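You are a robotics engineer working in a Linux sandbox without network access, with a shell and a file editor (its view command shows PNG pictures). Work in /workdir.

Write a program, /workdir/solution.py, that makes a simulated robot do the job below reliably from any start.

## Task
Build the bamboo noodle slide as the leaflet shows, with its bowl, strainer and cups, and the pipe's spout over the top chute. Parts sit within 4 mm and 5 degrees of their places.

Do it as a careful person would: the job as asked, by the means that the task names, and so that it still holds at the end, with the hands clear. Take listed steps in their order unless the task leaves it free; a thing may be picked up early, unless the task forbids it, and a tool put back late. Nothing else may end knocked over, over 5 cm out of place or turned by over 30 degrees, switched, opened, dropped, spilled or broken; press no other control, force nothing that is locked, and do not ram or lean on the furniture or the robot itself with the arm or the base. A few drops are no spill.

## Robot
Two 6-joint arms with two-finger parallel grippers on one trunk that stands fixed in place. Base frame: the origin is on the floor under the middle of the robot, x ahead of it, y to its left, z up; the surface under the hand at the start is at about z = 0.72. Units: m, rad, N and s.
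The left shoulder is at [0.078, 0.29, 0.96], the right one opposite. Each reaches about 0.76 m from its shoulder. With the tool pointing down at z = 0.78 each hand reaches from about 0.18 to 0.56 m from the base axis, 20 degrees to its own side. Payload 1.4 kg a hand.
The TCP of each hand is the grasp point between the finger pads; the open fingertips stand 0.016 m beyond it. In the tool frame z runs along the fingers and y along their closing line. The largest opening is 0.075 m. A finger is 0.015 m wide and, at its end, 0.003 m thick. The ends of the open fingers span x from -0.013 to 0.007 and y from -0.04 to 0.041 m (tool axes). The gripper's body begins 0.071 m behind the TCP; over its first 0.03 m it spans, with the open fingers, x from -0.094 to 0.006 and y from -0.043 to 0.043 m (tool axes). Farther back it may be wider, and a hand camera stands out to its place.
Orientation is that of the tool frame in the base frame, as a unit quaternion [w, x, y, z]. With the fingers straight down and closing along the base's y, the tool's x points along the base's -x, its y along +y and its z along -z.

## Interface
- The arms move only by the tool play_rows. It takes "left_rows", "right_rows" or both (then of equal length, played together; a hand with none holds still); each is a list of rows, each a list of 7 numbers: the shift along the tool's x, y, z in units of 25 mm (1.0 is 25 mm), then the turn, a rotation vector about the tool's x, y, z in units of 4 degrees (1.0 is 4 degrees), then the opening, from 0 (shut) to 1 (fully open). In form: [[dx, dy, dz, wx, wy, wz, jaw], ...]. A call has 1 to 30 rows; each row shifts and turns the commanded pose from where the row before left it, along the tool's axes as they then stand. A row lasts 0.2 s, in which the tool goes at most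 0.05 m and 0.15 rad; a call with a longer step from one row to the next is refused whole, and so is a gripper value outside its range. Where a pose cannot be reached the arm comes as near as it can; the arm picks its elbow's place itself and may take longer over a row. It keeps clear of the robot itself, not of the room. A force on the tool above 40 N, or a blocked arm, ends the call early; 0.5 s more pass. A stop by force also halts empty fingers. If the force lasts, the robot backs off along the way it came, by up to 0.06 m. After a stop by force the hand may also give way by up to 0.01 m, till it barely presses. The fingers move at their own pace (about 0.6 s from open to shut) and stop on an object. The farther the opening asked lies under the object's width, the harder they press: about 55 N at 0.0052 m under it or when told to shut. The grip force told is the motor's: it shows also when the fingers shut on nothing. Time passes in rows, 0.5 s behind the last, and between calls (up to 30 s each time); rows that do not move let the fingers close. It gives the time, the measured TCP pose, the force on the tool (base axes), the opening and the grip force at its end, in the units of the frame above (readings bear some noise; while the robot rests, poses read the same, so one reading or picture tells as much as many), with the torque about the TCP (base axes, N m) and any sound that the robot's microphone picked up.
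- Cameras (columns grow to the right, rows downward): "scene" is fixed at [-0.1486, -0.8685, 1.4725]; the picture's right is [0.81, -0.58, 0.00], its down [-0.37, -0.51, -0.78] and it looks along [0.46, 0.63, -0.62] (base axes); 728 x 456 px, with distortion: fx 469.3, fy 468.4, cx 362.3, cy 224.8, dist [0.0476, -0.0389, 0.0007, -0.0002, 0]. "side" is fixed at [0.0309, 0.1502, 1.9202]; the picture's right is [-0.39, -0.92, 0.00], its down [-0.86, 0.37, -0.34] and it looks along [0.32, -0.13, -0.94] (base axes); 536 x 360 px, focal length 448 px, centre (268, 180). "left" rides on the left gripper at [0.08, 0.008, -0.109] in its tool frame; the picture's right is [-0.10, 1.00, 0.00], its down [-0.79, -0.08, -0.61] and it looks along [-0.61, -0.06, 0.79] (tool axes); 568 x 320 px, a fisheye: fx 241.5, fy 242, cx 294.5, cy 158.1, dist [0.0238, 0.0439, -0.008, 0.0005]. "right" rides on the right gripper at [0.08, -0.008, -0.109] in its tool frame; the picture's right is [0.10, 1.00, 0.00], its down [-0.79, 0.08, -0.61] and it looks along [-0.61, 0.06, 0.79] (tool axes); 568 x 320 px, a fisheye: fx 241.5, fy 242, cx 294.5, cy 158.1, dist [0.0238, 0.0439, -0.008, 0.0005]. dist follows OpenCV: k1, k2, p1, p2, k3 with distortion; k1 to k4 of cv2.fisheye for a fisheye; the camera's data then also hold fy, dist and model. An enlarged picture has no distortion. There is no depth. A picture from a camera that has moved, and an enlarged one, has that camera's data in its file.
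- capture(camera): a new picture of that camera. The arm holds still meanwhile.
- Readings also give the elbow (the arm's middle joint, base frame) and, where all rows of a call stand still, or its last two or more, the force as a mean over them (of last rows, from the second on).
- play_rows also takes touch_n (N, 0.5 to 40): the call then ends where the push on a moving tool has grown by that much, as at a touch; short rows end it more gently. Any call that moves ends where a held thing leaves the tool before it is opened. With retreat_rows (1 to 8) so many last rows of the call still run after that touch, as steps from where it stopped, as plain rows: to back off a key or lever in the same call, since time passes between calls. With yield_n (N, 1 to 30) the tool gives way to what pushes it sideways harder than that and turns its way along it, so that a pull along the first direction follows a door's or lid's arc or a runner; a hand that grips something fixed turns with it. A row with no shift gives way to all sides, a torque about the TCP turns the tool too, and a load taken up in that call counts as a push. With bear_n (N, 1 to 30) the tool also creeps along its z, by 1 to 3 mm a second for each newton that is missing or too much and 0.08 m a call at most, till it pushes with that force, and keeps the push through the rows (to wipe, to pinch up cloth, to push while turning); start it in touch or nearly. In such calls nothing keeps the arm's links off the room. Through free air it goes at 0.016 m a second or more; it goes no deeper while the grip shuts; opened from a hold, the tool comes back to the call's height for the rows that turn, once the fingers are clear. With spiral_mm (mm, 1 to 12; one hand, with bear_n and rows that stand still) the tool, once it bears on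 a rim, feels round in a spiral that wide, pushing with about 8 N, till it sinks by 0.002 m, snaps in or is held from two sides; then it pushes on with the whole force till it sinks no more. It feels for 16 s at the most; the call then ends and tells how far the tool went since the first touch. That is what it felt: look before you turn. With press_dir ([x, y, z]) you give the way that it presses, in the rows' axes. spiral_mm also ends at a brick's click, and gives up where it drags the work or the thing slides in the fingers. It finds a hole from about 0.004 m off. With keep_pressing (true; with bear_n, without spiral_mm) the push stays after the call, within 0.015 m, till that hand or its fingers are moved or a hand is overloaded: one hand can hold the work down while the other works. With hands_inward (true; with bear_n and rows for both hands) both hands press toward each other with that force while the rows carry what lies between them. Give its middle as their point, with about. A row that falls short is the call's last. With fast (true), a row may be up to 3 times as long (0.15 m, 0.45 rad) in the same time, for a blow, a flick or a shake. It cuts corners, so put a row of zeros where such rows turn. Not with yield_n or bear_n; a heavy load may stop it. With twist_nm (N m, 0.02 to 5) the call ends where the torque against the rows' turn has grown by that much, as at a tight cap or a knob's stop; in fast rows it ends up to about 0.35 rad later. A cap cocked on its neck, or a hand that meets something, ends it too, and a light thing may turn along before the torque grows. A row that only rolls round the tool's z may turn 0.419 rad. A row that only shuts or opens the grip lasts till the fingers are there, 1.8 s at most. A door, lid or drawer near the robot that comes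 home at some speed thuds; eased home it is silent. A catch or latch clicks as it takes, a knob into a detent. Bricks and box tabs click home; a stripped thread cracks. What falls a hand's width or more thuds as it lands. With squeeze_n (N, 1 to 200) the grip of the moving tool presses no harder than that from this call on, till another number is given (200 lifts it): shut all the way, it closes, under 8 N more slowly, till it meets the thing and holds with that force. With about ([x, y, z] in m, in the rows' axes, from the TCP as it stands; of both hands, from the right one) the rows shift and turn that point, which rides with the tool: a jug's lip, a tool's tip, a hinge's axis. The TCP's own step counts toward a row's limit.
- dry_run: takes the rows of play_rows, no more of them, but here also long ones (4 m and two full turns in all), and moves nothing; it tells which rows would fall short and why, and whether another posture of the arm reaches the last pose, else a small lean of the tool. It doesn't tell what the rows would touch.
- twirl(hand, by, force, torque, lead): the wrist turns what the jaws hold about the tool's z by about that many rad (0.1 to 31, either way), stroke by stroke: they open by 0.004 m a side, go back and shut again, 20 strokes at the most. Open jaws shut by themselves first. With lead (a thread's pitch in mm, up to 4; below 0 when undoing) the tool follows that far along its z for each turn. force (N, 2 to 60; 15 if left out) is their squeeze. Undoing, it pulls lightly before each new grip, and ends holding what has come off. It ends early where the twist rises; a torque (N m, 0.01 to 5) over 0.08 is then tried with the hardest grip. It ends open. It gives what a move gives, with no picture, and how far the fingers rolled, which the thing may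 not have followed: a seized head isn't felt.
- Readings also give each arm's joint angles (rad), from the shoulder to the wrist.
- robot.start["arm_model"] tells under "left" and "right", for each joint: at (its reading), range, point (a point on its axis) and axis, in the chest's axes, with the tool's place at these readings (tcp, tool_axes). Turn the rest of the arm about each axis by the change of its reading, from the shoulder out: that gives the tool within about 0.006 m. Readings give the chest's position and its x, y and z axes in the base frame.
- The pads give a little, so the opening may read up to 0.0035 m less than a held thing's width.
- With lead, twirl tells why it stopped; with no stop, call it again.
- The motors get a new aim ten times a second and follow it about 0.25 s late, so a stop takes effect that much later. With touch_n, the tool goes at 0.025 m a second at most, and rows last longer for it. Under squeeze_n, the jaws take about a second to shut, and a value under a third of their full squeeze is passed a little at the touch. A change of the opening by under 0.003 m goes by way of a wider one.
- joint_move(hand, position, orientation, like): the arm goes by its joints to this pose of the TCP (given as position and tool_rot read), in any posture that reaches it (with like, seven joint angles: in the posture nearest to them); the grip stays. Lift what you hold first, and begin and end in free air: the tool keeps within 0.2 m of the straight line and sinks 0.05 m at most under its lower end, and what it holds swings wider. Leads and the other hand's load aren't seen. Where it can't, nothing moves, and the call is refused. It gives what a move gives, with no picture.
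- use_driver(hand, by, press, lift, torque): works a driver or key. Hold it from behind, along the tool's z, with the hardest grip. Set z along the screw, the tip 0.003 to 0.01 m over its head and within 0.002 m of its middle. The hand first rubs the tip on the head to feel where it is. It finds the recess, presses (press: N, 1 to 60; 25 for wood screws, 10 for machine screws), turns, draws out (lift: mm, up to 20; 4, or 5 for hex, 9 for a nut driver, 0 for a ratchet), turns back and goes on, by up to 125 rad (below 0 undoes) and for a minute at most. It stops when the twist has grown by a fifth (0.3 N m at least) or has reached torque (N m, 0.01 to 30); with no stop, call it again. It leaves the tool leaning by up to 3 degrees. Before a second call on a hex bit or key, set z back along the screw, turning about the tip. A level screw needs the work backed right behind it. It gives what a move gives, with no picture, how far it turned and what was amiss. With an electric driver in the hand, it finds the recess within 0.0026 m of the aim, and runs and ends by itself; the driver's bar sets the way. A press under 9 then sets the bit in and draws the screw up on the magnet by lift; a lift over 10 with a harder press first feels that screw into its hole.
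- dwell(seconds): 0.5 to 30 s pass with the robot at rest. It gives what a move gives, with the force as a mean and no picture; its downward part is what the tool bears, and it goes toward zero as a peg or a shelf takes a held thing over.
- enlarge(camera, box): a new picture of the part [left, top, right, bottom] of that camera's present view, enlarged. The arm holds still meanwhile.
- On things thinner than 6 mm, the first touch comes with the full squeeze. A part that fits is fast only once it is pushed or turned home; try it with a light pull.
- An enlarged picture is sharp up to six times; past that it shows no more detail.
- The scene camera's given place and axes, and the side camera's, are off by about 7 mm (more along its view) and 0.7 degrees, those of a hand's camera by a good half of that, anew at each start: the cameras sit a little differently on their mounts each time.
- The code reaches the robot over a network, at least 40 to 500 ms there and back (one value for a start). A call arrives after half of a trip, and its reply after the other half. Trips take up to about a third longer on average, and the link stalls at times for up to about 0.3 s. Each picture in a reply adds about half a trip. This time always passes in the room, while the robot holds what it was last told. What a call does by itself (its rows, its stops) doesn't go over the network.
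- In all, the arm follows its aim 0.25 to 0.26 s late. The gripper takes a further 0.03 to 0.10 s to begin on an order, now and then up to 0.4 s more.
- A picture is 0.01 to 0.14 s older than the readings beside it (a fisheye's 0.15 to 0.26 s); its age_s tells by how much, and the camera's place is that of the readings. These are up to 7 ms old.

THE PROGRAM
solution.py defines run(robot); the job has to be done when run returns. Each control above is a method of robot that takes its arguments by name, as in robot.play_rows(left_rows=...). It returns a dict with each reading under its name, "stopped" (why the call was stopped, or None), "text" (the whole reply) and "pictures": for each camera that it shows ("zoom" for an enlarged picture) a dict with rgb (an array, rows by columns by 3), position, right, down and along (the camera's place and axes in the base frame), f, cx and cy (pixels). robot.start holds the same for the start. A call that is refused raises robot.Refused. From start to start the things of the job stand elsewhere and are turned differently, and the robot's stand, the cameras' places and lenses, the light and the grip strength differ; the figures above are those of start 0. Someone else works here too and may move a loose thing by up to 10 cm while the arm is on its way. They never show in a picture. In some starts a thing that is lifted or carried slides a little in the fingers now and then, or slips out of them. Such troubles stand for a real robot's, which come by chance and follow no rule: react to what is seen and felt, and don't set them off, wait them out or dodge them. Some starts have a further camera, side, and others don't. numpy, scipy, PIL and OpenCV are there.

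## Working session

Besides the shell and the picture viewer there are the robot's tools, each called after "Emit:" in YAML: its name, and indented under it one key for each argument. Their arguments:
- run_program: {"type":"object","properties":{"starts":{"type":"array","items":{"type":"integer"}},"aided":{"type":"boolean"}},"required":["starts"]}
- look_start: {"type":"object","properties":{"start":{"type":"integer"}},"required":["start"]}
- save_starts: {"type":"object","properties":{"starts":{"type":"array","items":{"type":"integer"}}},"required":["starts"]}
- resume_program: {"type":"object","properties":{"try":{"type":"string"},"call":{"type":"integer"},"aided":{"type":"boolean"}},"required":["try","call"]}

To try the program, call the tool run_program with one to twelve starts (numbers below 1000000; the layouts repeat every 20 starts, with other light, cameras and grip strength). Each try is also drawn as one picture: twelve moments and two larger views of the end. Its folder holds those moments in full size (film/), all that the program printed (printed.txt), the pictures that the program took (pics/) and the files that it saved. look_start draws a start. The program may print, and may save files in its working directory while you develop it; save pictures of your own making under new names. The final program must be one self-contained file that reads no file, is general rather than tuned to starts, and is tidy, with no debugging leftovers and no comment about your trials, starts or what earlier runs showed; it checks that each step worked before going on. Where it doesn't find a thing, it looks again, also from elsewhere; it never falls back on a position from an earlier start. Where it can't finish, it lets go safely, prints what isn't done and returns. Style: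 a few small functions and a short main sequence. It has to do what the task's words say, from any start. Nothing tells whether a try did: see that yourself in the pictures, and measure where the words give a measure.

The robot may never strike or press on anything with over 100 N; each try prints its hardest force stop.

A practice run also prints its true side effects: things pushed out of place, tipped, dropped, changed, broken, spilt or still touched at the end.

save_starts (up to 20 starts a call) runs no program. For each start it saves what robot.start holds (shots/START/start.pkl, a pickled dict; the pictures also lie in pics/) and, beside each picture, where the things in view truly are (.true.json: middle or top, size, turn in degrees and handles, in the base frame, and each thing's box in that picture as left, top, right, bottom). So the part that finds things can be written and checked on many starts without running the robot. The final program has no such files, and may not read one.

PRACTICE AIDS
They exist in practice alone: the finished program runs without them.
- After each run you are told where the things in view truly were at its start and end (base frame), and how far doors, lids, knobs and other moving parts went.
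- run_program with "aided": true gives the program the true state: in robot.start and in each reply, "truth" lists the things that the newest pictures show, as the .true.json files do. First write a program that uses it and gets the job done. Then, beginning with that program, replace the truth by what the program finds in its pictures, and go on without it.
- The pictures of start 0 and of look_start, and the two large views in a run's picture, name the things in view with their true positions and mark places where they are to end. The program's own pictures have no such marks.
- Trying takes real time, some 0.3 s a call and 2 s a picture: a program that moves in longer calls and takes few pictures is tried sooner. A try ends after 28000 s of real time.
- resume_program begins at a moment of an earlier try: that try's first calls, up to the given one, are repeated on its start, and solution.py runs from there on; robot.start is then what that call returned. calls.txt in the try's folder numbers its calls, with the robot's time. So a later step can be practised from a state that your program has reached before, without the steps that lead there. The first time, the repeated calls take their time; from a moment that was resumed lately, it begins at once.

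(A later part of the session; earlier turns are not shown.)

```bash
cd /workdir; ls; ls src dev; wc -l src/*.py; nproc; free -g; cat /tmp/s1.log /tmp/s2.log; ls -la /tmp/snap
```

```text
dev
pics
runs
shots
solution.py
src
start0
v
dev:
again.py
ba.py
build.sh
cal0.pkl
cal1.pkl
cam.py
drift.py
dv.py
ed.py
exp1.py
exp2.py
exp3.py
fake.py
fake0.py
fit1.pkl
fitshapes.py
found_0.pkl
found_4.pkl
fr.py
fs2.py
fs3.py
fs4.py
kin.py
leads.py
m_exp4.py
m_full.py
m_survey.py
mont.py
p1_geom.py
p2_mesh.py
p3_shapes.py
p4_view.py
plot.py
rec.py
rect.py
rp.py
showlog.py
snap.py
steps4.pkl
sum.sh
sv.py
t1.py
t10.py
t11.py
t12.py
t13.py
t14.py
t15.py
t16.py
t17.py
t18.py
t19.py
t2.py
t20.py
t21.py
t22.py
t23.py
t24.py
t25.py
t26.py
t27.py
t28.py
t29.py
t3.py
t30.py
t31.py
t32.py
t33.py
t34.py
t35.py
t36.py
t37.py
t38.py
t39.py
t3b.py
t4.py
t40.py
t41.py
t42.py
t43.py
t44.py
t45.py
t46.py
t47.py
t48.py
t49.py
t5.py
t50.py
t6.py
t7.py
t8.py
t9.py
truth.py
vp.pkl
vpstart.pkl

src:
p1_geom.py
p2_mesh.py
p3_shapes.py
p4_view.py
p5_belief.py
p6_arm.py
p7_bench.py
p8_route.py
p9_find.py
pa_survey.py
pb_plan.py
pc_hand.py
pd_job.py
  111 src/p1_geom.py
   60 src/p2_mesh.py
  160 src/p3_shapes.py
  192 src/p4_view.py
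   64 src/p5_belief.py
  188 src/p6_arm.py
   74 src/p7_bench.py
  102 src/p8_route.py
  191 src/p9_find.py
   95 src/pa_survey.py
  159 src/pb_plan.py
  207 src/pc_hand.py
  132 src/pd_job.py
 1735 total
2
               total        used        free      shared  buff/cache   available
Mem:               3           1           2           0           0           2
Swap:              0           0           0
Setback: the cup is not where it was
Setback: the yellow does not go into its seat
Setback: the yellow does not go into its seat
The slide is built.
015_start21 416 682 220.7955720424652
Setback: the yellow does not go into its seat
Setback: the yellow did not stay where it was put
The slide is built.
015_start26 359 581 199.24671149253845
total 136772
drwxr-xr-x  2 agent agent     4096 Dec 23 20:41 .
drwxrwxrwt 14 root  root      4096 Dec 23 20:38 ..
-rw-r--r--  1 agent agent 75032738 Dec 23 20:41 015_start21.pkl
-rw-r--r--  1 agent agent 65009001 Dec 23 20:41 015_start26.pkl
```

```bash
cd /workdir; cat src/p1_geom.py src/p2_mesh.py src/p3_shapes.py
```

```text
"""Builds the bamboo noodle slide in the order that its leaflet shows.

Every part has a model. Pictures are matched against the models' edges, which gives the places
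of the parts, the true place of each camera, and how a part sits in the hand.
"""
import collections
import contextlib
import functools
import itertools

import cv2
import numpy as np
from scipy.linalg import block_diag
from scipy.ndimage import binary_dilation, binary_opening
from scipy.spatial import Delaunay, cKDTree
from scipy.spatial.transform import Rotation

# ---------------------------------------------------------------- frames

X, Y, Z = np.eye(3)
inv, norm = np.linalg.inv, np.linalg.norm


def shift(x=0.0, y=0.0, z=0.0):
    T = np.zeros(np.broadcast(x, y, z).shape + (4, 4)) + np.eye(4)
    T[..., 0, 3], T[..., 1, 3], T[..., 2, 3] = x, y, z
    return T


def turn(axis, angle):
    """Frames turned about the x (0), y (1) or z (2) axis."""
    angle = np.asarray(angle, float)
    T = np.zeros(angle.shape + (4, 4))
    i, j = (axis + 1) % 3, (axis + 2) % 3
    T[..., 3, 3] = T[..., axis, axis] = 1
    T[..., i, i] = T[..., j, j] = np.cos(angle)
    T[..., j, i] = np.sin(angle)
    T[..., i, j] = -np.sin(angle)
    return T


def frame(six):
    """Frames, each of a shift and a rotation vector."""
    six = np.array(six, float)
    T = np.zeros(six.shape[:-1] + (4, 4))
    T[..., :3, :3] = Rotation.from_rotvec(six[..., 3:]).as_matrix()
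    T[..., :3, 3], T[..., 3, 3] = six[..., :3], 1
    return T


def unframe(T):
    return np.concatenate([T[..., :3, 3], Rotation.from_matrix(T[..., :3, :3]).as_rotvec()], -1)


def apply(T, points):
    return np.asarray(points) @ np.swapaxes(T[..., :3, :3], -1, -2) + (T[:3, 3] if T.ndim == 2 else T[..., None, :3, 3])


def unit(v):
    return v / np.maximum(norm(v, axis=-1, keepdims=True), 1e-12)


def yaw_of(T):
    return np.arctan2(T[1, 0] - T[0, 1], T[0, 0] + T[1, 1])


def wrap(angle):
    return (angle + np.pi) % (2 * np.pi) - np.pi


# ---------------------------------------------------------------- the arms' kinematics

SIDE = {"left": 1.0, "right": -1.0}
JOINT_LOW = np.array([-2.583, -1.536, 0.035, -1.536, 0.035, -2.059])
JOINT_HIGH = np.array([3.019, 2.059, 3.054, 1.536, 3.107, 2.059])


def links(hand, q):
    """Frames of the six links; the last is the tool's."""
    q, s = np.asarray(q, float), -SIDE[hand]
    a = shift(0.06, -0.3 * s, 0.96) @ turn(2, s * q[..., 0])
    b = a @ shift(0.02) @ turn(1, q[..., 1])
    c = b @ shift(z=0.264) @ turn(1, q[..., 2])
    d = c @ shift(-0.06, 0, 0.245) @ turn(1, q[..., 3])
    e = d @ shift(z=0.074) @ turn(0, s * (q[..., 4] - np.pi / 2))
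    return a, b, c, d, e, e @ turn(2, s * q[..., 5]) @ shift(0.044, 0, 0.1663)


def forward(hand, q):
    return links(hand, q)[-1]


def inverse(hand, T):
    """Joint angles for tool frames; NaN where the arm is too short."""
    s, R = -SIDE[hand], T[..., :3, :3]
    wrist = T[..., :3, 3] - 0.044 * R[..., 0] - 0.1663 * R[..., 2] - [0.06, -0.3 * s, 0.96]
    swing = np.arctan2(wrist[..., 1], wrist[..., 0])
    M = turn(2, -swing)[..., :3, :3] @ R
    pitch = np.arctan2(M[..., 0, 2], M[..., 2, 2]) % (2 * np.pi)
    r = np.hypot(wrist[..., 0], wrist[..., 1]) - 0.02 - 0.074 * np.sin(pitch)
    z = wrist[..., 2] - 0.074 * np.cos(pitch)
    upper, fore = 0.264, np.hypot(0.06, 0.245)
    with np.errstate(invalid="ignore"):
        bend = np.arccos((r * r + z * z - upper ** 2 - fore ** 2) / (2 * upper * fore))
    shoulder = np.arctan2(r, z) - np.arctan2(fore * np.sin(bend), upper + fore * np.cos(bend))
    elbow = bend + np.arctan2(0.06, 0.245)
    return np.stack([s * swing, shoulder, elbow, pitch - shoulder - elbow,
                     np.pi / 2 - s * np.arcsin(np.clip(M[..., 1, 2], -1, 1)),
                     s * np.arctan2(M[..., 1, 0], M[..., 1, 1])], -1)


# ---------------------------------------------------------------- meshes

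class Mesh:
    """Quads with a colour each. Flat ones lie under everything else and are drawn first."""

    def __init__(self, grids):
        """grids: (points[rows, columns, 3], a colour for each strip between rows, flat)."""
        quads = [np.stack([g[:-1, :-1], g[:-1, 1:], g[1:, 1:], g[1:, :-1]], 2).reshape(-1, 4, 3) for g, _, _ in grids]
        self.grids, self.quads = grids, np.concatenate(quads)
        self.colour = np.concatenate([np.repeat(np.array(c, float), g.shape[1] - 1, 0) for g, c, _ in grids])
        self.flat = np.concatenate([np.full(len(q), flat) for q, (_, _, flat) in zip(quads, grids)])
        self.normal = unit(np.cross(self.quads[:, 2] - self.quads[:, 0], self.quads[:, 3] - self.quads[:, 1]))
        self.centre = self.quads.mean(1)
        self._find_edges()

    def _find_edges(self):
        ends = np.stack([self.quads, np.roll(self.quads, -1, 1)], 2).reshape(-1, 2, 3)
        faces = {}
        for k in np.flatnonzero(norm(ends[:, 0] - ends[:, 1], axis=1) > 1e-6):
            faces.setdefault(tuple(np.round(ends[k].sum(0) * 2e5 + 0.123).astype(int)), []).append(k)
        pairs = np.array([(v[0], v[-1]) for v in faces.values()])
        self.edge_index, self.edges, self.sides = pairs[:, 0], ends[pairs[:, 0]], pairs // 4
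        a, b = self.sides.T
        self.marked = ((a == b) | ((self.normal[a] * self.normal[b]).sum(1) < 0.8)
                       | (self.colour[a] != self.colour[b]).any(1))

    @functools.cache
    def cloud(self, spacing):
        """Points on the surface, about that far apart."""
        u, v = np.mgrid[0:1:6j, 0:1:6j].reshape(2, -1)
        points = (np.c_[(1 - u) * (1 - v), u * (1 - v), u * v, (1 - u) * v] @ self.quads).reshape(-1, 3)
        return points[np.unique(np.round(points / spacing), axis=0, return_index=True)[1]]


def lathe(profile, at=np.eye(4), sides=24, flat=False):
    """A turned shape. profile: (radius mm, height mm, colour up to the next point), solid on its left."""
    rows, colours = [], []
    for (r0, z0, colour), (r1, z1, _) in zip(profile, profile[1:]):
        pieces = int(np.hypot(r1 - r0, z1 - z0) / 14) + 1
        rows += list(np.linspace((r0, z0), (r1, z1), pieces, endpoint=False))
        colours += [colour] * pieces
    r, z = np.array(rows + [profile[-1][:2]]).T[:, :, None] / 1000
    angle = np.linspace(0, 2 * np.pi, sides + 1)
    return [(apply(at, np.stack([r * np.cos(angle), r * np.sin(angle), z + 0 * angle], -1)), colours, flat)]


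def sheet(corners, colour, step, flat):
    """A quad, its corners counter-clockwise as seen from outside, cut into small ones."""
    a, b, c, d = np.array(corners, float)
    columns, rows = (int(norm(e - a) / step + 1e-6) + 2 for e in (b, d))
    return [(np.linspace(np.linspace(a, b, columns), np.linspace(d, c, columns), rows), [colour] * (rows - 1), flat)]


def stack(levels, colour, step=0.0207, flat=False):
    """The solid through rectangles, each given as (z, x from, x to, y from, y to) in mm, from below."""
    rings = [np.array([(a, c, z), (b, c, z), (b, d, z), (a, d, z)]) / 1000 for z, a, b, c, d in levels]
    walls = [[low[i - 1], low[i], high[i], high[i - 1]] for low, high in zip(rings, rings[1:]) for i in range(4)]
    return sum((sheet(face, colour, step, flat) for face in walls + [rings[-1], rings[0][::-1]]), [])


# ---------------------------------------------------------------- the kit (its measures are in mm)

TABLE = 0.72
GREY, WHITE, BLACK = (190, 190, 190), (195, 195, 195), (60, 60, 60)
WOOD, PALE, CREAM, BROWN, WICKER = (135, 98, 80), (205, 183, 150), (265, 245, 205), (115, 83, 66), (110, 92, 62)
GREEN, NODE, PITH, GLAZE = (122, 145, 82), (65, 88, 48), (190, 177, 136), (76, 90, 122)
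BANDS = {"red": (162, 64, 58), "yellow": (200, 160, 57), "blue": (57, 75, 138), "pipe": (185, 182, 180)}
LENGTHS = {"red": 44, "yellow": 94, "blue": 144, "pipe": 236}
DECKS = {"base": (400, 216, 19), "holder": (104, 220, 14)}
# Of two sockets, the first is under the closed end of their chute.
SOCKETS = {"red": [(-76.3, -54), (53.7, -54)], "yellow": [(97.8, 65.1), (-13.6, -1.7)],
           "blue": [(-109.1, 75.7), (20.9, 75.7)], "pipe": [(-175.9, 75.7)]}
RINGS = {"cup": [(-165, -72.1), (-165, -2.1)], "bowl": [(142.4, -51)]}
HOLDER_SOCKETS = [(x, y) for x in (-29, 29) for y in (-87, -29, 29, 87)][:-1]
CHUTE_FEET = (-85, 45)
CHUTE_AXIS = shift(z=0.0465) @ turn(1, np.radians(5))
STRAINER_SEAT = 0.016
# Height, then back and front edge, then inner and outer face, in the tool's frame.
FINGER = np.array([(-58, -94, 5, 4, 25), (-46, -92, 4, 4, 25), (-28, -50, 4, 3, 17.8),
                   (-12, -33, 4.8, 1.5, 9.5), (4, -15.6, 5.9, 0, 4.8), (16, -4.4, 6.2, 0, 2.7)])


def dim(colour, share):
    return tuple(share * c for c in colour)


def spot(xy, z=0.0):
    return shift(xy[0] / 1000, xy[1] / 1000, z / 1000)


def ring(xy, outer, inner, foot, top, colour):
    return lathe([(outer, foot, colour), (outer, top, colour), (inner, top, dim(colour, 0.75)), (inner, foot, None)], spot(xy))


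def base_shape():
    grids = stack([(2, -200, 200, -108, 108), (17, -200, 200, -108, 108), (19, -198, 198, -106, 106)], WOOD, flat=True)
    for kind, colour in BANDS.items():
        for xy in SOCKETS[kind]:
            grids += lathe([(18, 19, colour), (18, 35, colour), (13.9, 35, colour), (12.4, 33.5, dim(colour, 0.5)),
                            (12.4, 19, dim(WOOD, 0.3)), (0, 19, None)], spot(xy))
    for kind, outer in (("cup", 27.1), ("bowl", 38.1)):
        for xy in RINGS[kind]:
            grids += ring(xy, outer, outer - 4.7, 19, 24, PALE)
    return grids


def holder_shape():
    deck = stack([(0, -52, 52, -110, 110), (14, -52, 52, -110, 110)], dim(PALE, 0.8), flat=True)
    return sum((ring(xy, 18, 13.5, 14, 28, dim(PALE, 0.9)) for xy in HOLDER_SOCKETS), deck)


def cane_shape(kind):
    top = LENGTHS[kind]
    profile = [(0, 0, GREEN), (10.4, 0, GREEN), (12, 3.5, GREEN), (12, 22, BANDS[kind]), (12, 36, GREEN)]
    for z in range(70, top - 10, 55):
        profile += [(12, z - 2, NODE), (12, z + 2, GREEN)]
    if kind != "pipe":
        return lathe(profile + [(12, top, GREEN), (6, top, CREAM), (6, top + 9, CREAM), (4, top + 11.5, CREAM), (0, top + 11.5, None)])
    return lathe(profile + [(12, top, GREEN), (0, top, None)]) + spout_shape()


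def spout_shape():
    return lathe([(6.6, 9, CREAM), (6.6, 57.7, CREAM), (0, 57.7, None)], shift(z=0.2235) @ turn(1, np.radians(99)), 16)


def cup_shape():
    return lathe([(0, 0, WHITE), (21.2, 0, WHITE), (24.7, 36, BANDS["blue"]), (25.2, 42, WHITE), (26, 50, dim(WHITE, 1.1)),
                  (22.9, 50, dim(WHITE, 0.67)), (18.1, 5, dim(WHITE, 0.4)), (0, 5, None)], sides=32)


def bowl_shape():
    return lathe([(0, 0, GLAZE), (32.5, 0, GLAZE), (32.5, 7, GLAZE), (41, 9, GLAZE), (49, 42, GLAZE),
                  (46, 42, (155, 166, 176)), (28.5, 4.5, (140, 148, 156)), (0, 4.5, None)], sides=32)


def strainer_shape():
    return lathe([(0, 0, WICKER), (28.6, 0, WICKER), (36.4, 12, WICKER), (43.2, 26, PALE), (50, 26, PALE), (50, 34, dim(CREAM, 0.92)),
                  (39.6, 34, dim(PALE, 0.8)), (39.6, 26.5, WICKER), (32.4, 14, WICKER), (26.6, 3, WICKER), (0, 3, None)], sides=32)


def chute_shape():
    """A sloping half pipe on two feet, closed at its upper end."""
    angle, rim = np.linspace(0, np.pi, 13), dim(CREAM, 0.92)

    def arc(radius, x, depth=1):
        return apply(CHUTE_AXIS, np.c_[x + 0 * angle, -radius * np.cos(angle), -depth * radius * np.sin(angle)] / 1000)

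    xs = np.r_[np.linspace(-125, -10.8, 9), np.linspace(-9.2, 125, 10)]
    outer, inner = np.array([arc(23, x) for x in xs]), np.array([arc(19, max(x, -120.4)) for x in xs])
    skin = [*outer, *inner[::-1], arc(19, -120.4, 0), arc(23, -125, 0), outer[0]]
    grids = [(np.array(skin), [GREEN] * 8 + [NODE] + [GREEN] * 9 + [rim] + [PITH] * 18 + [dim(PITH, 0.9), rim, rim], False),
             (np.array([outer[:, 0], inner[:, 0]]), [rim], False), (np.array([inner[:, -1], outer[:, -1]]), [rim], False)]
    for x in CHUTE_FEET:
        grids += lathe([(7, 8, dim(BROWN, 0.4)), (7, 0, BROWN), (15.6, 0, BROWN), (15.6, 26.5 - 0.0875 * x, None)], spot((x, 0)))
    return grids


def leaflet_shape():
    """The sheet as it leans on its stand, with a patch for its title and for each figure."""
    patches = [(-197, 4, 270, 289, dim(GREY, 0.9))]
    for row, column in np.ndindex(3, 4):
        dark = (row, column) in ((0, 2), (0, 3), (2, 0))
        patches.append((100 * column - 193, 100 * column - 107, 88 * row + 16, 88 * row + 58, (130, 112, 95) if dark else (195, 183, 170)))
    grids = stack([(-2, -210, 210, 0, 297), (0, -210, 210, 0, 297)], dim(WHITE, 1.35), 0.025, flat=True)
    for *edges, colour in patches:
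        grids += stack([(0, *edges), (0.5, *edges)], colour, 0.05)
    return [(apply(shift(z=0.004) @ turn(0, np.radians(60)), points), *rest) for points, *rest in grids]


SHAPES = {"leaflet": leaflet_shape, "base": base_shape, "holder": holder_shape, "cup": cup_shape, "bowl": bowl_shape, "strainer": strainer_shape,
          "chute": chute_shape, "spout": spout_shape, **{kind: functools.partial(cane_shape, kind) for kind in LENGTHS}}
MESHES = {kind: Mesh(shape()) for kind, shape in SHAPES.items()}
ROUND = ("cup", "bowl", "strainer", "red", "yellow", "blue")

# ---------------------------------------------------------------- the robot's shape

# Link, the two ends in that link's frame (mm), radius (mm), colour.
LIMBS = [(1, (0, 0, 20), (0, 0, 264), 42, WHITE), (2, (-60, 0, 10), (-60, 0, 245), 38, WHITE),
         (3, (0, 0, 0), (0, 0, 74), 36, BLACK), (3, (0, 0, 74), (-56, 0, 74), 38, BLACK),
         (5, (-44, 0, -170), (-44, 0, -100), 32, BLACK), (5, (-20, 0, -118), (75, 0, -118), 10, BLACK),
         (5, (86, -8, -118), (86, 8, -118), 19, BLACK)]
SLAB = (-0.085, -0.435, 0.80), (0.165, 0.435, 0.862)


def limb_mesh(a, b, radius, colour):
    along = np.subtract(b, a)
    axes = Rotation.align_vectors(along, Z)[0].as_rotvec()
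    end, reach = norm(along), 0.7 * radius
    return Mesh(lathe([(0, -reach, colour), (radius, -reach, colour), (radius, end + reach, colour), (0, end + reach, None)],
                      frame([*np.divide(a, 1000), *axes]), 10))


@functools.cache
def hand_mesh(gap_mm):
    """The two fingers at that opening."""
    grids = []
    for side in (1, -1):
        levels = [(z, back, front, *sorted(side * (gap_mm / 2 + np.array(faces)))) for z, back, front, *faces in FINGER]
        grids += stack(levels, BLACK, 1)
    return Mesh(grids)


@functools.cache
def hand_balls(gap_mm):
    """Balls that fill the fingers and their rack, as rows of x, y, z and radius in the tool's frame."""
    balls = [(x, y, -69, 14) for x in np.linspace(-83, -5, 5) for y in np.linspace(-50, 50, 6)]
    for z in (14, 9, 3, -4, -12, -21, -30, -39, -48):
        back, front, inner, outer = (np.interp(z, FINGER[:, 0], column) for column in FINGER.T[1:])
        radius = max(2.5, (outer - inner) / 2)
        for x in np.linspace(back + radius, front - radius, int((front - back) / (radius + 3.5)) + 1):
            balls += [(x, side * (gap_mm / 2 + inner + radius), z, radius) for side in (1, -1)]
    return np.array(balls) / 1000


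LIMB_MESHES = [(limb[0], limb_mesh(*limb[1:])) for limb in LIMBS]
LIMB_MESHES.append((5, Mesh(stack([(-82, -94, 6, -50, 50), (-56, -94, 8, -55, 55)], BLACK, 0.03))))
LIMB_BALLS = [(link, np.linspace((*a, radius), (*b, radius), int(norm(np.subtract(b, a)) / radius) + 2) / 1000)
              for link, a, b, radius, _ in LIMBS]
```

```bash
cd /workdir; cat src/p4_view.py src/p5_belief.py src/p7_bench.py
```

```text
# ---------------------------------------------------------------- pictures

TONES = np.array([[1, -1, 0], [0.5, 0.5, -1], [0.2, 0.2, 0.2]], np.float32)
Solid = collections.namedtuple("Solid", "mesh pose")


def tones(rgb):
    """Two hues and a brightness whose differences depend on neither exposure nor colour cast."""
    return np.log(np.asarray(rgb, np.float32) + 12) @ TONES.T


def camera_frame(picture):
    T = shift(*picture["position"])
    T[:3, :3] = Rotation.from_matrix(np.array([picture[k] for k in ("right", "down", "along")]).T).as_matrix()
    return T


def blurred(image, sigma):
    return cv2.GaussianBlur(np.asarray(image, np.float32), (0, 0), sigma)


def sample(image, pixels):
    flat = np.asarray(pixels, np.float32).reshape(len(pixels), -1, 2)
    found = cv2.remap(image, flat, None, cv2.INTER_LINEAR, borderMode=cv2.BORDER_REPLICATE)
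    return found.reshape(pixels.shape[:-1] + found.shape[2:])


class View:
    """A picture, the frame of its camera, and the limbs of the robot that may hide things in it."""

    def __init__(self, picture, pose, blockers=()):
        self.picture, self.pose, self.blockers = picture, pose, list(blockers)
        self.size = np.array(picture["rgb"].shape[1::-1])
        self.focal = np.array([picture["f"], picture.get("fy", picture["f"])])
        self.middle = np.array([picture["cx"], picture["cy"]])
        self.fisheye = picture.get("model") == "fisheye"
        self.rgb = blurred(picture["rgb"], 0.7)

    def pixels(self, P):
        """Pixels of points given in the camera's frame."""
        k = np.asarray(self.picture.get("dist", np.zeros(5)))
        if self.fisheye:
            r = np.maximum(np.hypot(P[..., :1], P[..., 1:2]), 1e-9)
            angle = np.minimum(np.arctan2(r, P[..., 2:]), 1.7)
            p = P[..., :2] / r * angle * np.polyval([*k[3::-1], 1], angle ** 2)
        else:
            p = P[..., :2] / np.maximum(P[..., 2:], 1e-3)
            if np.any(k):
                r2 = np.minimum(p[..., :1] ** 2 + p[..., 1:] ** 2, 1.2)
                p = p * (np.polyval([k[4], k[1], k[0], 1], r2) + 2 * (p @ k[[3, 2]])[..., None]) + r2 * k[[3, 2]]
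        return p * self.focal + self.middle

    def project(self, points):
        return self.pixels(apply(inv(self.pose), points))

    def shows(self, pixels, border=3):
        inside = ((pixels >= border) & (pixels < self.size - 1 - border)).all(-1)
        return inside & (norm((pixels - self.middle) / self.focal, axis=-1) < 1.1) if self.fisheye else inside


class Sketch:
    """What a view should show of some solids, face by face."""

    def __init__(self, view, solids):
        self.view, self.solids = view, [Solid(s.mesh, s.pose) for s in [*solids, *view.blockers]]
        self.frames = [inv(view.pose) @ s.pose for s in self.solids]
        meshes = [s.mesh for s in self.solids]
        quads = np.concatenate([apply(T, m.quads) for T, m in zip(self.frames, meshes)])
        self.normal = np.concatenate([m.normal @ T[:3, :3].T for T, m in zip(self.frames, meshes)])
        light = 0.8 + 0.2 * self.normal @ view.pose[2, :3]
        self.colour = np.vstack([np.concatenate([m.colour for m in meshes]) * light[:, None], GREY])
        self.owner = np.r_[np.repeat(np.arange(len(meshes)), [len(m.quads) for m in meshes]), -1]
        centre, corners = quads.mean(1), view.pixels(quads)
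        self.offset = (centre * self.normal).sum(1)
        self.front = self.offset < 0
        shown = np.flatnonzero(self.front & (quads[..., 2] > 0.015).all(1)
                               & (corners.max(1) > 0).all(1) & (corners.min(1) < view.size).all(1))
        self.flat = np.r_[np.concatenate([m.flat for m in meshes]), True]
        depth = norm(centre, axis=1) + 10 * self.flat[:-1]
        corners = np.round(np.clip(corners, -3e4, 3e4) * 8).astype(np.int32)
        self.faces = np.full(view.size[::-1], -1, np.int32)
        for face in shown[np.argsort(-depth[shown])]:
            cv2.fillConvexPoly(self.faces, corners[face], int(face), 8, 3)

    def face_at(self, pixels):
        u, v = np.moveaxis(np.clip(np.round(pixels), 0, self.view.size - 1).astype(int), -1, 0)
        return self.faces[v, u]

    def clear_to(self, seen, face):
        """Whether these faces leave those points (in the camera's frame) in sight."""
        behind = self.offset[face] - (self.normal[face] * seen).sum(-1)
        return (face < 0) | (behind < 0.0015 + 2.2 * norm(seen, axis=-1) / self.view.focal[0])

    def edges(self, index, most=300):
        """Points on a solid's visible edges, the edges' normals in the picture, and the step in tone across."""
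        view, mesh, T = self.view, self.solids[index].mesh, self.frames[index]
        a, b = self.front[self.owner[:-1] == index][mesh.sides].T
        ends = mesh.edges[(a != b) | (a & mesh.marked)]
        ends = ends[(apply(T, ends)[..., 2] > 0.015).all(1)]
        along = np.diff(view.pixels(apply(T, ends)), axis=1)[:, 0]
        lengths = np.minimum(norm(along, axis=1), 300)
        marks = np.arange(1.5, lengths.sum() - 1, 3)
        k = np.searchsorted(np.cumsum(lengths), marks)
        points = ends[k, 1] + ((np.cumsum(lengths)[k] - marks) / lengths[k])[:, None] * (ends[k, 0] - ends[k, 1])
        seen, normals = apply(T, points), unit(along[k]) @ [[0, 1], [-1, 0]]
        pixels = view.pixels(seen)
        before, on, after = faces = np.array([self.face_at(pixels + d * normals) for d in (-1.6, 0, 1.6)])
        step = tones(self.colour[after]) - tones(self.colour[before])
        good = np.flatnonzero(view.shows(pixels) & ((self.owner[before] == index) | (self.owner[after] == index))
                              & self.clear_to(seen, faces).all(0) & (norm(step, axis=1) > 0.06))
        good = good[np.linspace(0, len(good) - 1, min(most, len(good))).astype(int)]
        return points[good], normals[good], step[good]


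def likeness(found, expected):
    """How well steps in tone match the expected ones: 0 to 1."""
    size = norm(expected, axis=-1)
    along = np.maximum((found * expected).sum(-1) / size, 0)
    return along ** 3 / (((found * found).sum(-1) + 1e-6) * (along + 0.3 * size + 0.02))


def match_edges(view, pixels, normals, steps, reach):
    """The offset of the best matching edge near each point, and how well it matches."""
    stride = max(0.5, reach / 12)
    offsets = np.arange(-np.ceil(reach / stride) - 1, np.ceil(reach / stride) + 2) * stride
    line = pixels[:, None] + offsets[:, None] * normals[:, None]
    ahead, behind = (sample(view.rgb, line + s * max(1.3, stride) * normals[:, None]) for s in (1, -1))
    like = likeness(tones(ahead) - tones(behind), steps[:, None])
    sharp = np.where(like > 0.02, norm(ahead - behind, axis=-1), 0)
    before, here, after = sharp[:, :-2], sharp[:, 1:-1], sharp[:, 2:]
    merit = like[:, 1:-1] * ((here >= before) & (here > after))
    best = np.arange(len(merit)), (merit * np.exp(-(offsets[1:-1] / reach) ** 2)).argmax(1)
    fine = 0.5 * (before - after)[best] / np.minimum((before + after - 2 * here)[best], -1e-9)
    return offsets[1:-1][best[1]] + np.clip(fine, -0.5, 0.5) * stride, merit[best]


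class Outline:
    """A solid's edges in one view, to be laid on the picture's by a small change of the solid's frame T."""

    def __init__(self, view, T, spread, points, normals, steps):
        self.view, self.T, self.spread = view, T, spread
        self.points, self.normals, self.steps = points, normals, steps
        self.per_mm = view.focal[0] / norm(T[:3, 3]) / 1000

    def pixels(self, change, every=1):
        return self.view.pixels(apply(self.T @ frame(change), self.points[::every]))

    def slopes(self, change):
        pixels = self.pixels(change + np.eye(7, 6, -1) * 1e-5)
        return pixels[0], (pixels[1:] - pixels[0]) / 1e-5

    def slide(self):
        """Tries all likely shifts across the picture. Gives the best change, and how far edges may still be off."""
        slopes = self.slopes(np.zeros(6))[1]
        moves = slopes.mean(1)
        scatter = moves.T @ self.spread @ moves + 0.5 * np.eye(2)
        gain = self.spread @ moves @ inv(scatter)
        stride = max(1.3, 0.3 * np.sqrt(np.linalg.eigvalsh(scatter)[1]))
        grid = np.mgrid[-12:13, -12:13].reshape(2, -1).T * stride
        odds = (grid @ inv(scatter) * grid).sum(1)
        changes, every = grid[odds < 13] @ gain.T, len(self.points) // 120 + 1
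        image, pixels = tones(blurred(self.view.rgb, 0.5 * stride)), self.pixels(changes, every)
        across = stride * self.normals[::every]
        like = likeness(sample(image, pixels + across) - sample(image, pixels - across), self.steps[::every])
        slopes = (slopes * self.normals).sum(-1)
        left = (slopes * ((self.spread - gain @ moves.T @ self.spread) @ slopes)).sum(0).mean()
        return changes[(like.mean(1) * (1 - odds[odds < 13] / 90)).argmax()], min(2 * np.sqrt(left) + stride, 24)

    def fit(self):
        """Gives the share of edges found, the frame's change, and the picture's evidence as normal equations."""
        change, reach = self.slide()
        last = max(1.6, 0.8 * self.per_mm)
        for reach in np.geomspace(max(reach, 1.5 * last), last, 5 + int(reach > 3 * last) * 2):
            pixels, slopes = self.slopes(change)
            slopes = (slopes * self.normals).sum(-1)
            offsets, merit = match_edges(self.view, pixels, self.normals, self.steps, reach)
            offsets, trust = offsets + change @ slopes, np.minimum(merit / 0.4, 1) ** 2
            trust = trust * min(1, 40 / (trust.sum() + 1e-9)) / (0.5 + 0.2 * self.per_mm) ** 2
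            for _ in range(4):
                weighted = slopes * trust / (1 + (3 * (offsets - change @ slopes) / reach) ** 2)
                H, h = weighted @ slopes.T, weighted @ offsets
                change = np.linalg.solve(np.eye(6) + self.spread @ H, self.spread @ h)
        found = np.mean(np.minimum(merit / 0.25, 1) * (np.abs(offsets - change @ slopes) < 0.6 * last))
        soften = inv(np.eye(6) + H @ self.model_error())
        return found, change, soften @ H, soften @ h

    def model_error(self):
        """What no number of edge points can beat, since the model is a little off."""
        share, ray = 0.0003 / norm(self.points.std(0)), inv(self.T)[:3, 3]
        return block_diag(0.00015 ** 2 * np.eye(3) + np.outer(ray, ray) * share ** 2, (0.6 * share) ** 2 * np.eye(3))


# ---------------------------------------------------------------- what is known, and how well

def spread_of(across, up, tilt, yaw):
    """Standard deviations of a frame, from mm and degrees."""
    return np.r_[np.array([across, across, up]) / 1000, np.radians([tilt, tilt, yaw])]


class Belief:
    """One Kalman filter over all that is unsure: the arms' errors, the cameras and the things."""

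    def __init__(self):
        self.x, self.P = np.zeros(0), np.zeros((0, 0))

    def add(self, spread):
        self.x, self.P = np.r_[self.x, np.zeros(6)], block_diag(self.P, np.diag(np.square(spread)))
        return slice(len(self.x) - 6, len(self.x))

    def loosen(self, slot, spread, keep=1.0):
        self.x[slot] *= keep
        self.P[slot] *= keep
        self.P[:, slot] *= keep
        self.P[slot, slot] += np.diag(np.square(spread))

    def between(self, a, b, point=np.zeros(3)):
        """The frame of b, moved to one of its points, as seen from a; and its slopes by the state."""
        states = self.x + np.eye(len(self.x) + 1, len(self.x), -1) * 1e-5
        T = inv(a.at(states)) @ b.at(states) @ shift(*point)
        return T[0], unframe(inv(T[0]) @ T[1:]).T / 1e-5

    def absorb(self, J, H, h):
        gain = self.P @ J.T @ inv(np.eye(6) + H @ J @ self.P @ J.T)
        self.x = self.x + gain @ h
        self.P = self.P - gain @ H @ J @ self.P
        self.P = (self.P + self.P.T) / 2


class Thing:
    """A camera or a part, whose frame is estimated: at rest in the room, or riding on a carrier (an arm's tool or the base)."""

    def __init__(self, belief, kind, pose=None, spread=None, carrier=None):
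        self.belief, self.kind, self.mesh = belief, kind, MESHES.get(kind)
        self.slot, self.lost, self.anchor, self.carrier = belief.add(np.zeros(6)), pose is None, None, None
        if pose is not None:
            self.put(pose, spread, carrier)

    def put(self, pose, spread, carrier=None):
        """The spread is about the tool's point if an arm carries the thing, and else about the thing's own origin."""
        local = inv(carrier.pose) @ pose if carrier else pose
        self.carrier, self.anchor = carrier, np.eye(4) if isinstance(carrier, Arm) else shift(*local[:3, 3])
        self.offset = inv(self.anchor) @ local
        self.belief.loosen(self.slot, spread, keep=0)

    def loosen(self, spread):
        self.belief.loosen(self.slot, spread)

    def at(self, x):
        local = self.anchor @ frame(x[..., self.slot]) @ self.offset
        return self.carrier.at(x) @ local if self.carrier else local

    @property
    def pose(self):
        return self.at(self.belief.x)


# ---------------------------------------------------------------- looking

KIT = ("base", "chute", "chute", "chute", "strainer", "yellow", "yellow", "blue", "blue", "holder", "leaflet",
       "pipe", "bowl", "red", "red", "cup", "cup")
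# A thing is found where a view shows that share of its edges; it is gone where the views show less than the second.
FOUND, GONE = 0.35, 0.27


class Bench:
    """The robot, its cameras and the things before it."""

    def __init__(self, robot):
        self.robot, self.belief, self.dice = robot, Belief(), np.random.default_rng(0)
        self.arms = {hand: Arm(robot, self.belief, hand) for hand in SIDE}
        self.things = [Thing(self.belief, kind) for kind in KIT]
        self.base, self.cameras, self.table, self.safe = self.things[0], {}, None, None
        self.fixed = [name for name in robot.start["pictures"] if name not in SIDE]
        for name, picture in robot.start["pictures"].items():
            arm = self.arms.get(name)
            pose = arm.pose @ inv(arm.told) @ camera_frame(picture) if arm else camera_frame(picture)
            self.cameras[name] = Thing(self.belief, name, pose, spread_of(3, 3, 0.4, 0.4) if arm else spread_of(9, 9, 0.6, 0.6), arm)

    def known(self, kind=None):
        return [thing for thing in self.things if not thing.lost and kind in (None, thing.kind)]

    def landmarks(self):
        """The base and the posts in it."""
        return [self.base, *(thing for thing in self.known() if thing.kind in LENGTHS and thing.carrier is self.base)]

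    def view(self, name, picture=None):
        """A camera's picture with the robot as it stands now; without a picture, just its field of view."""
        limbs = [solid for arm in self.arms.values() for solid in (Solid(arm.mesh, arm.pose), *arm.limbs())]
        return View(picture or self.robot.start["pictures"][name], self.cameras[name].pose, limbs)

    def picture(self, name, points=None):
        """A new view, enlarged round some points if these are given."""
        picture = None
        if points is not None:
            field = self.view(name)
            pixels = np.clip(field.project(points), 0, field.size)
            middle, half = (pixels.max(0) + pixels.min(0)) / 2, np.maximum(np.ptp(pixels, axis=0) / 2, field.size / 14)
            box = np.clip([middle - half, middle + half], 0, field.size)
            with contextlib.suppress(self.robot.Refused):
                picture = self.robot.enlarge(camera=name, box=box.ravel().tolist())["pictures"]["zoom"]
        picture = picture or self.robot.capture(camera=name)["pictures"][name]
        if name in self.arms:
            self.arms[name].seen_from(camera_frame(picture))
        return self.view(name, picture)

    def sketch(self, view, things):
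        return Sketch(view, [*things, *(thing for thing in self.known() if thing not in things)])

    def fit(self, name, sketch, index, thing):
        """The share of a thing's edges that a view shows (NaN if out of sight), and what the filter can learn from them."""
        points, normals, steps = sketch.edges(index)
        if len(points) < 25:
            return np.nan, None
        T, J = self.belief.between(self.cameras[name], thing, points.mean(0))
        share, _, H, h = Outline(sketch.view, T, J @ self.belief.P @ J.T, points - points.mean(0), normals, steps).fit()
        return share, (J, H, h)

    def learn(self, name, view, things):
        """Fits things (or a hand) in a view and learns from those found. Gives the share of edges found for each in sight."""
        sketch, shares = self.sketch(view, things), {}
        for index, thing in enumerate(things):
            share, lesson = self.fit(name, sketch, index, thing)
            if lesson:
                shares[thing] = share
            if share > FOUND:
                self.belief.absorb(*lesson)
        view.pose = self.cameras[name].pose
        return shares
```

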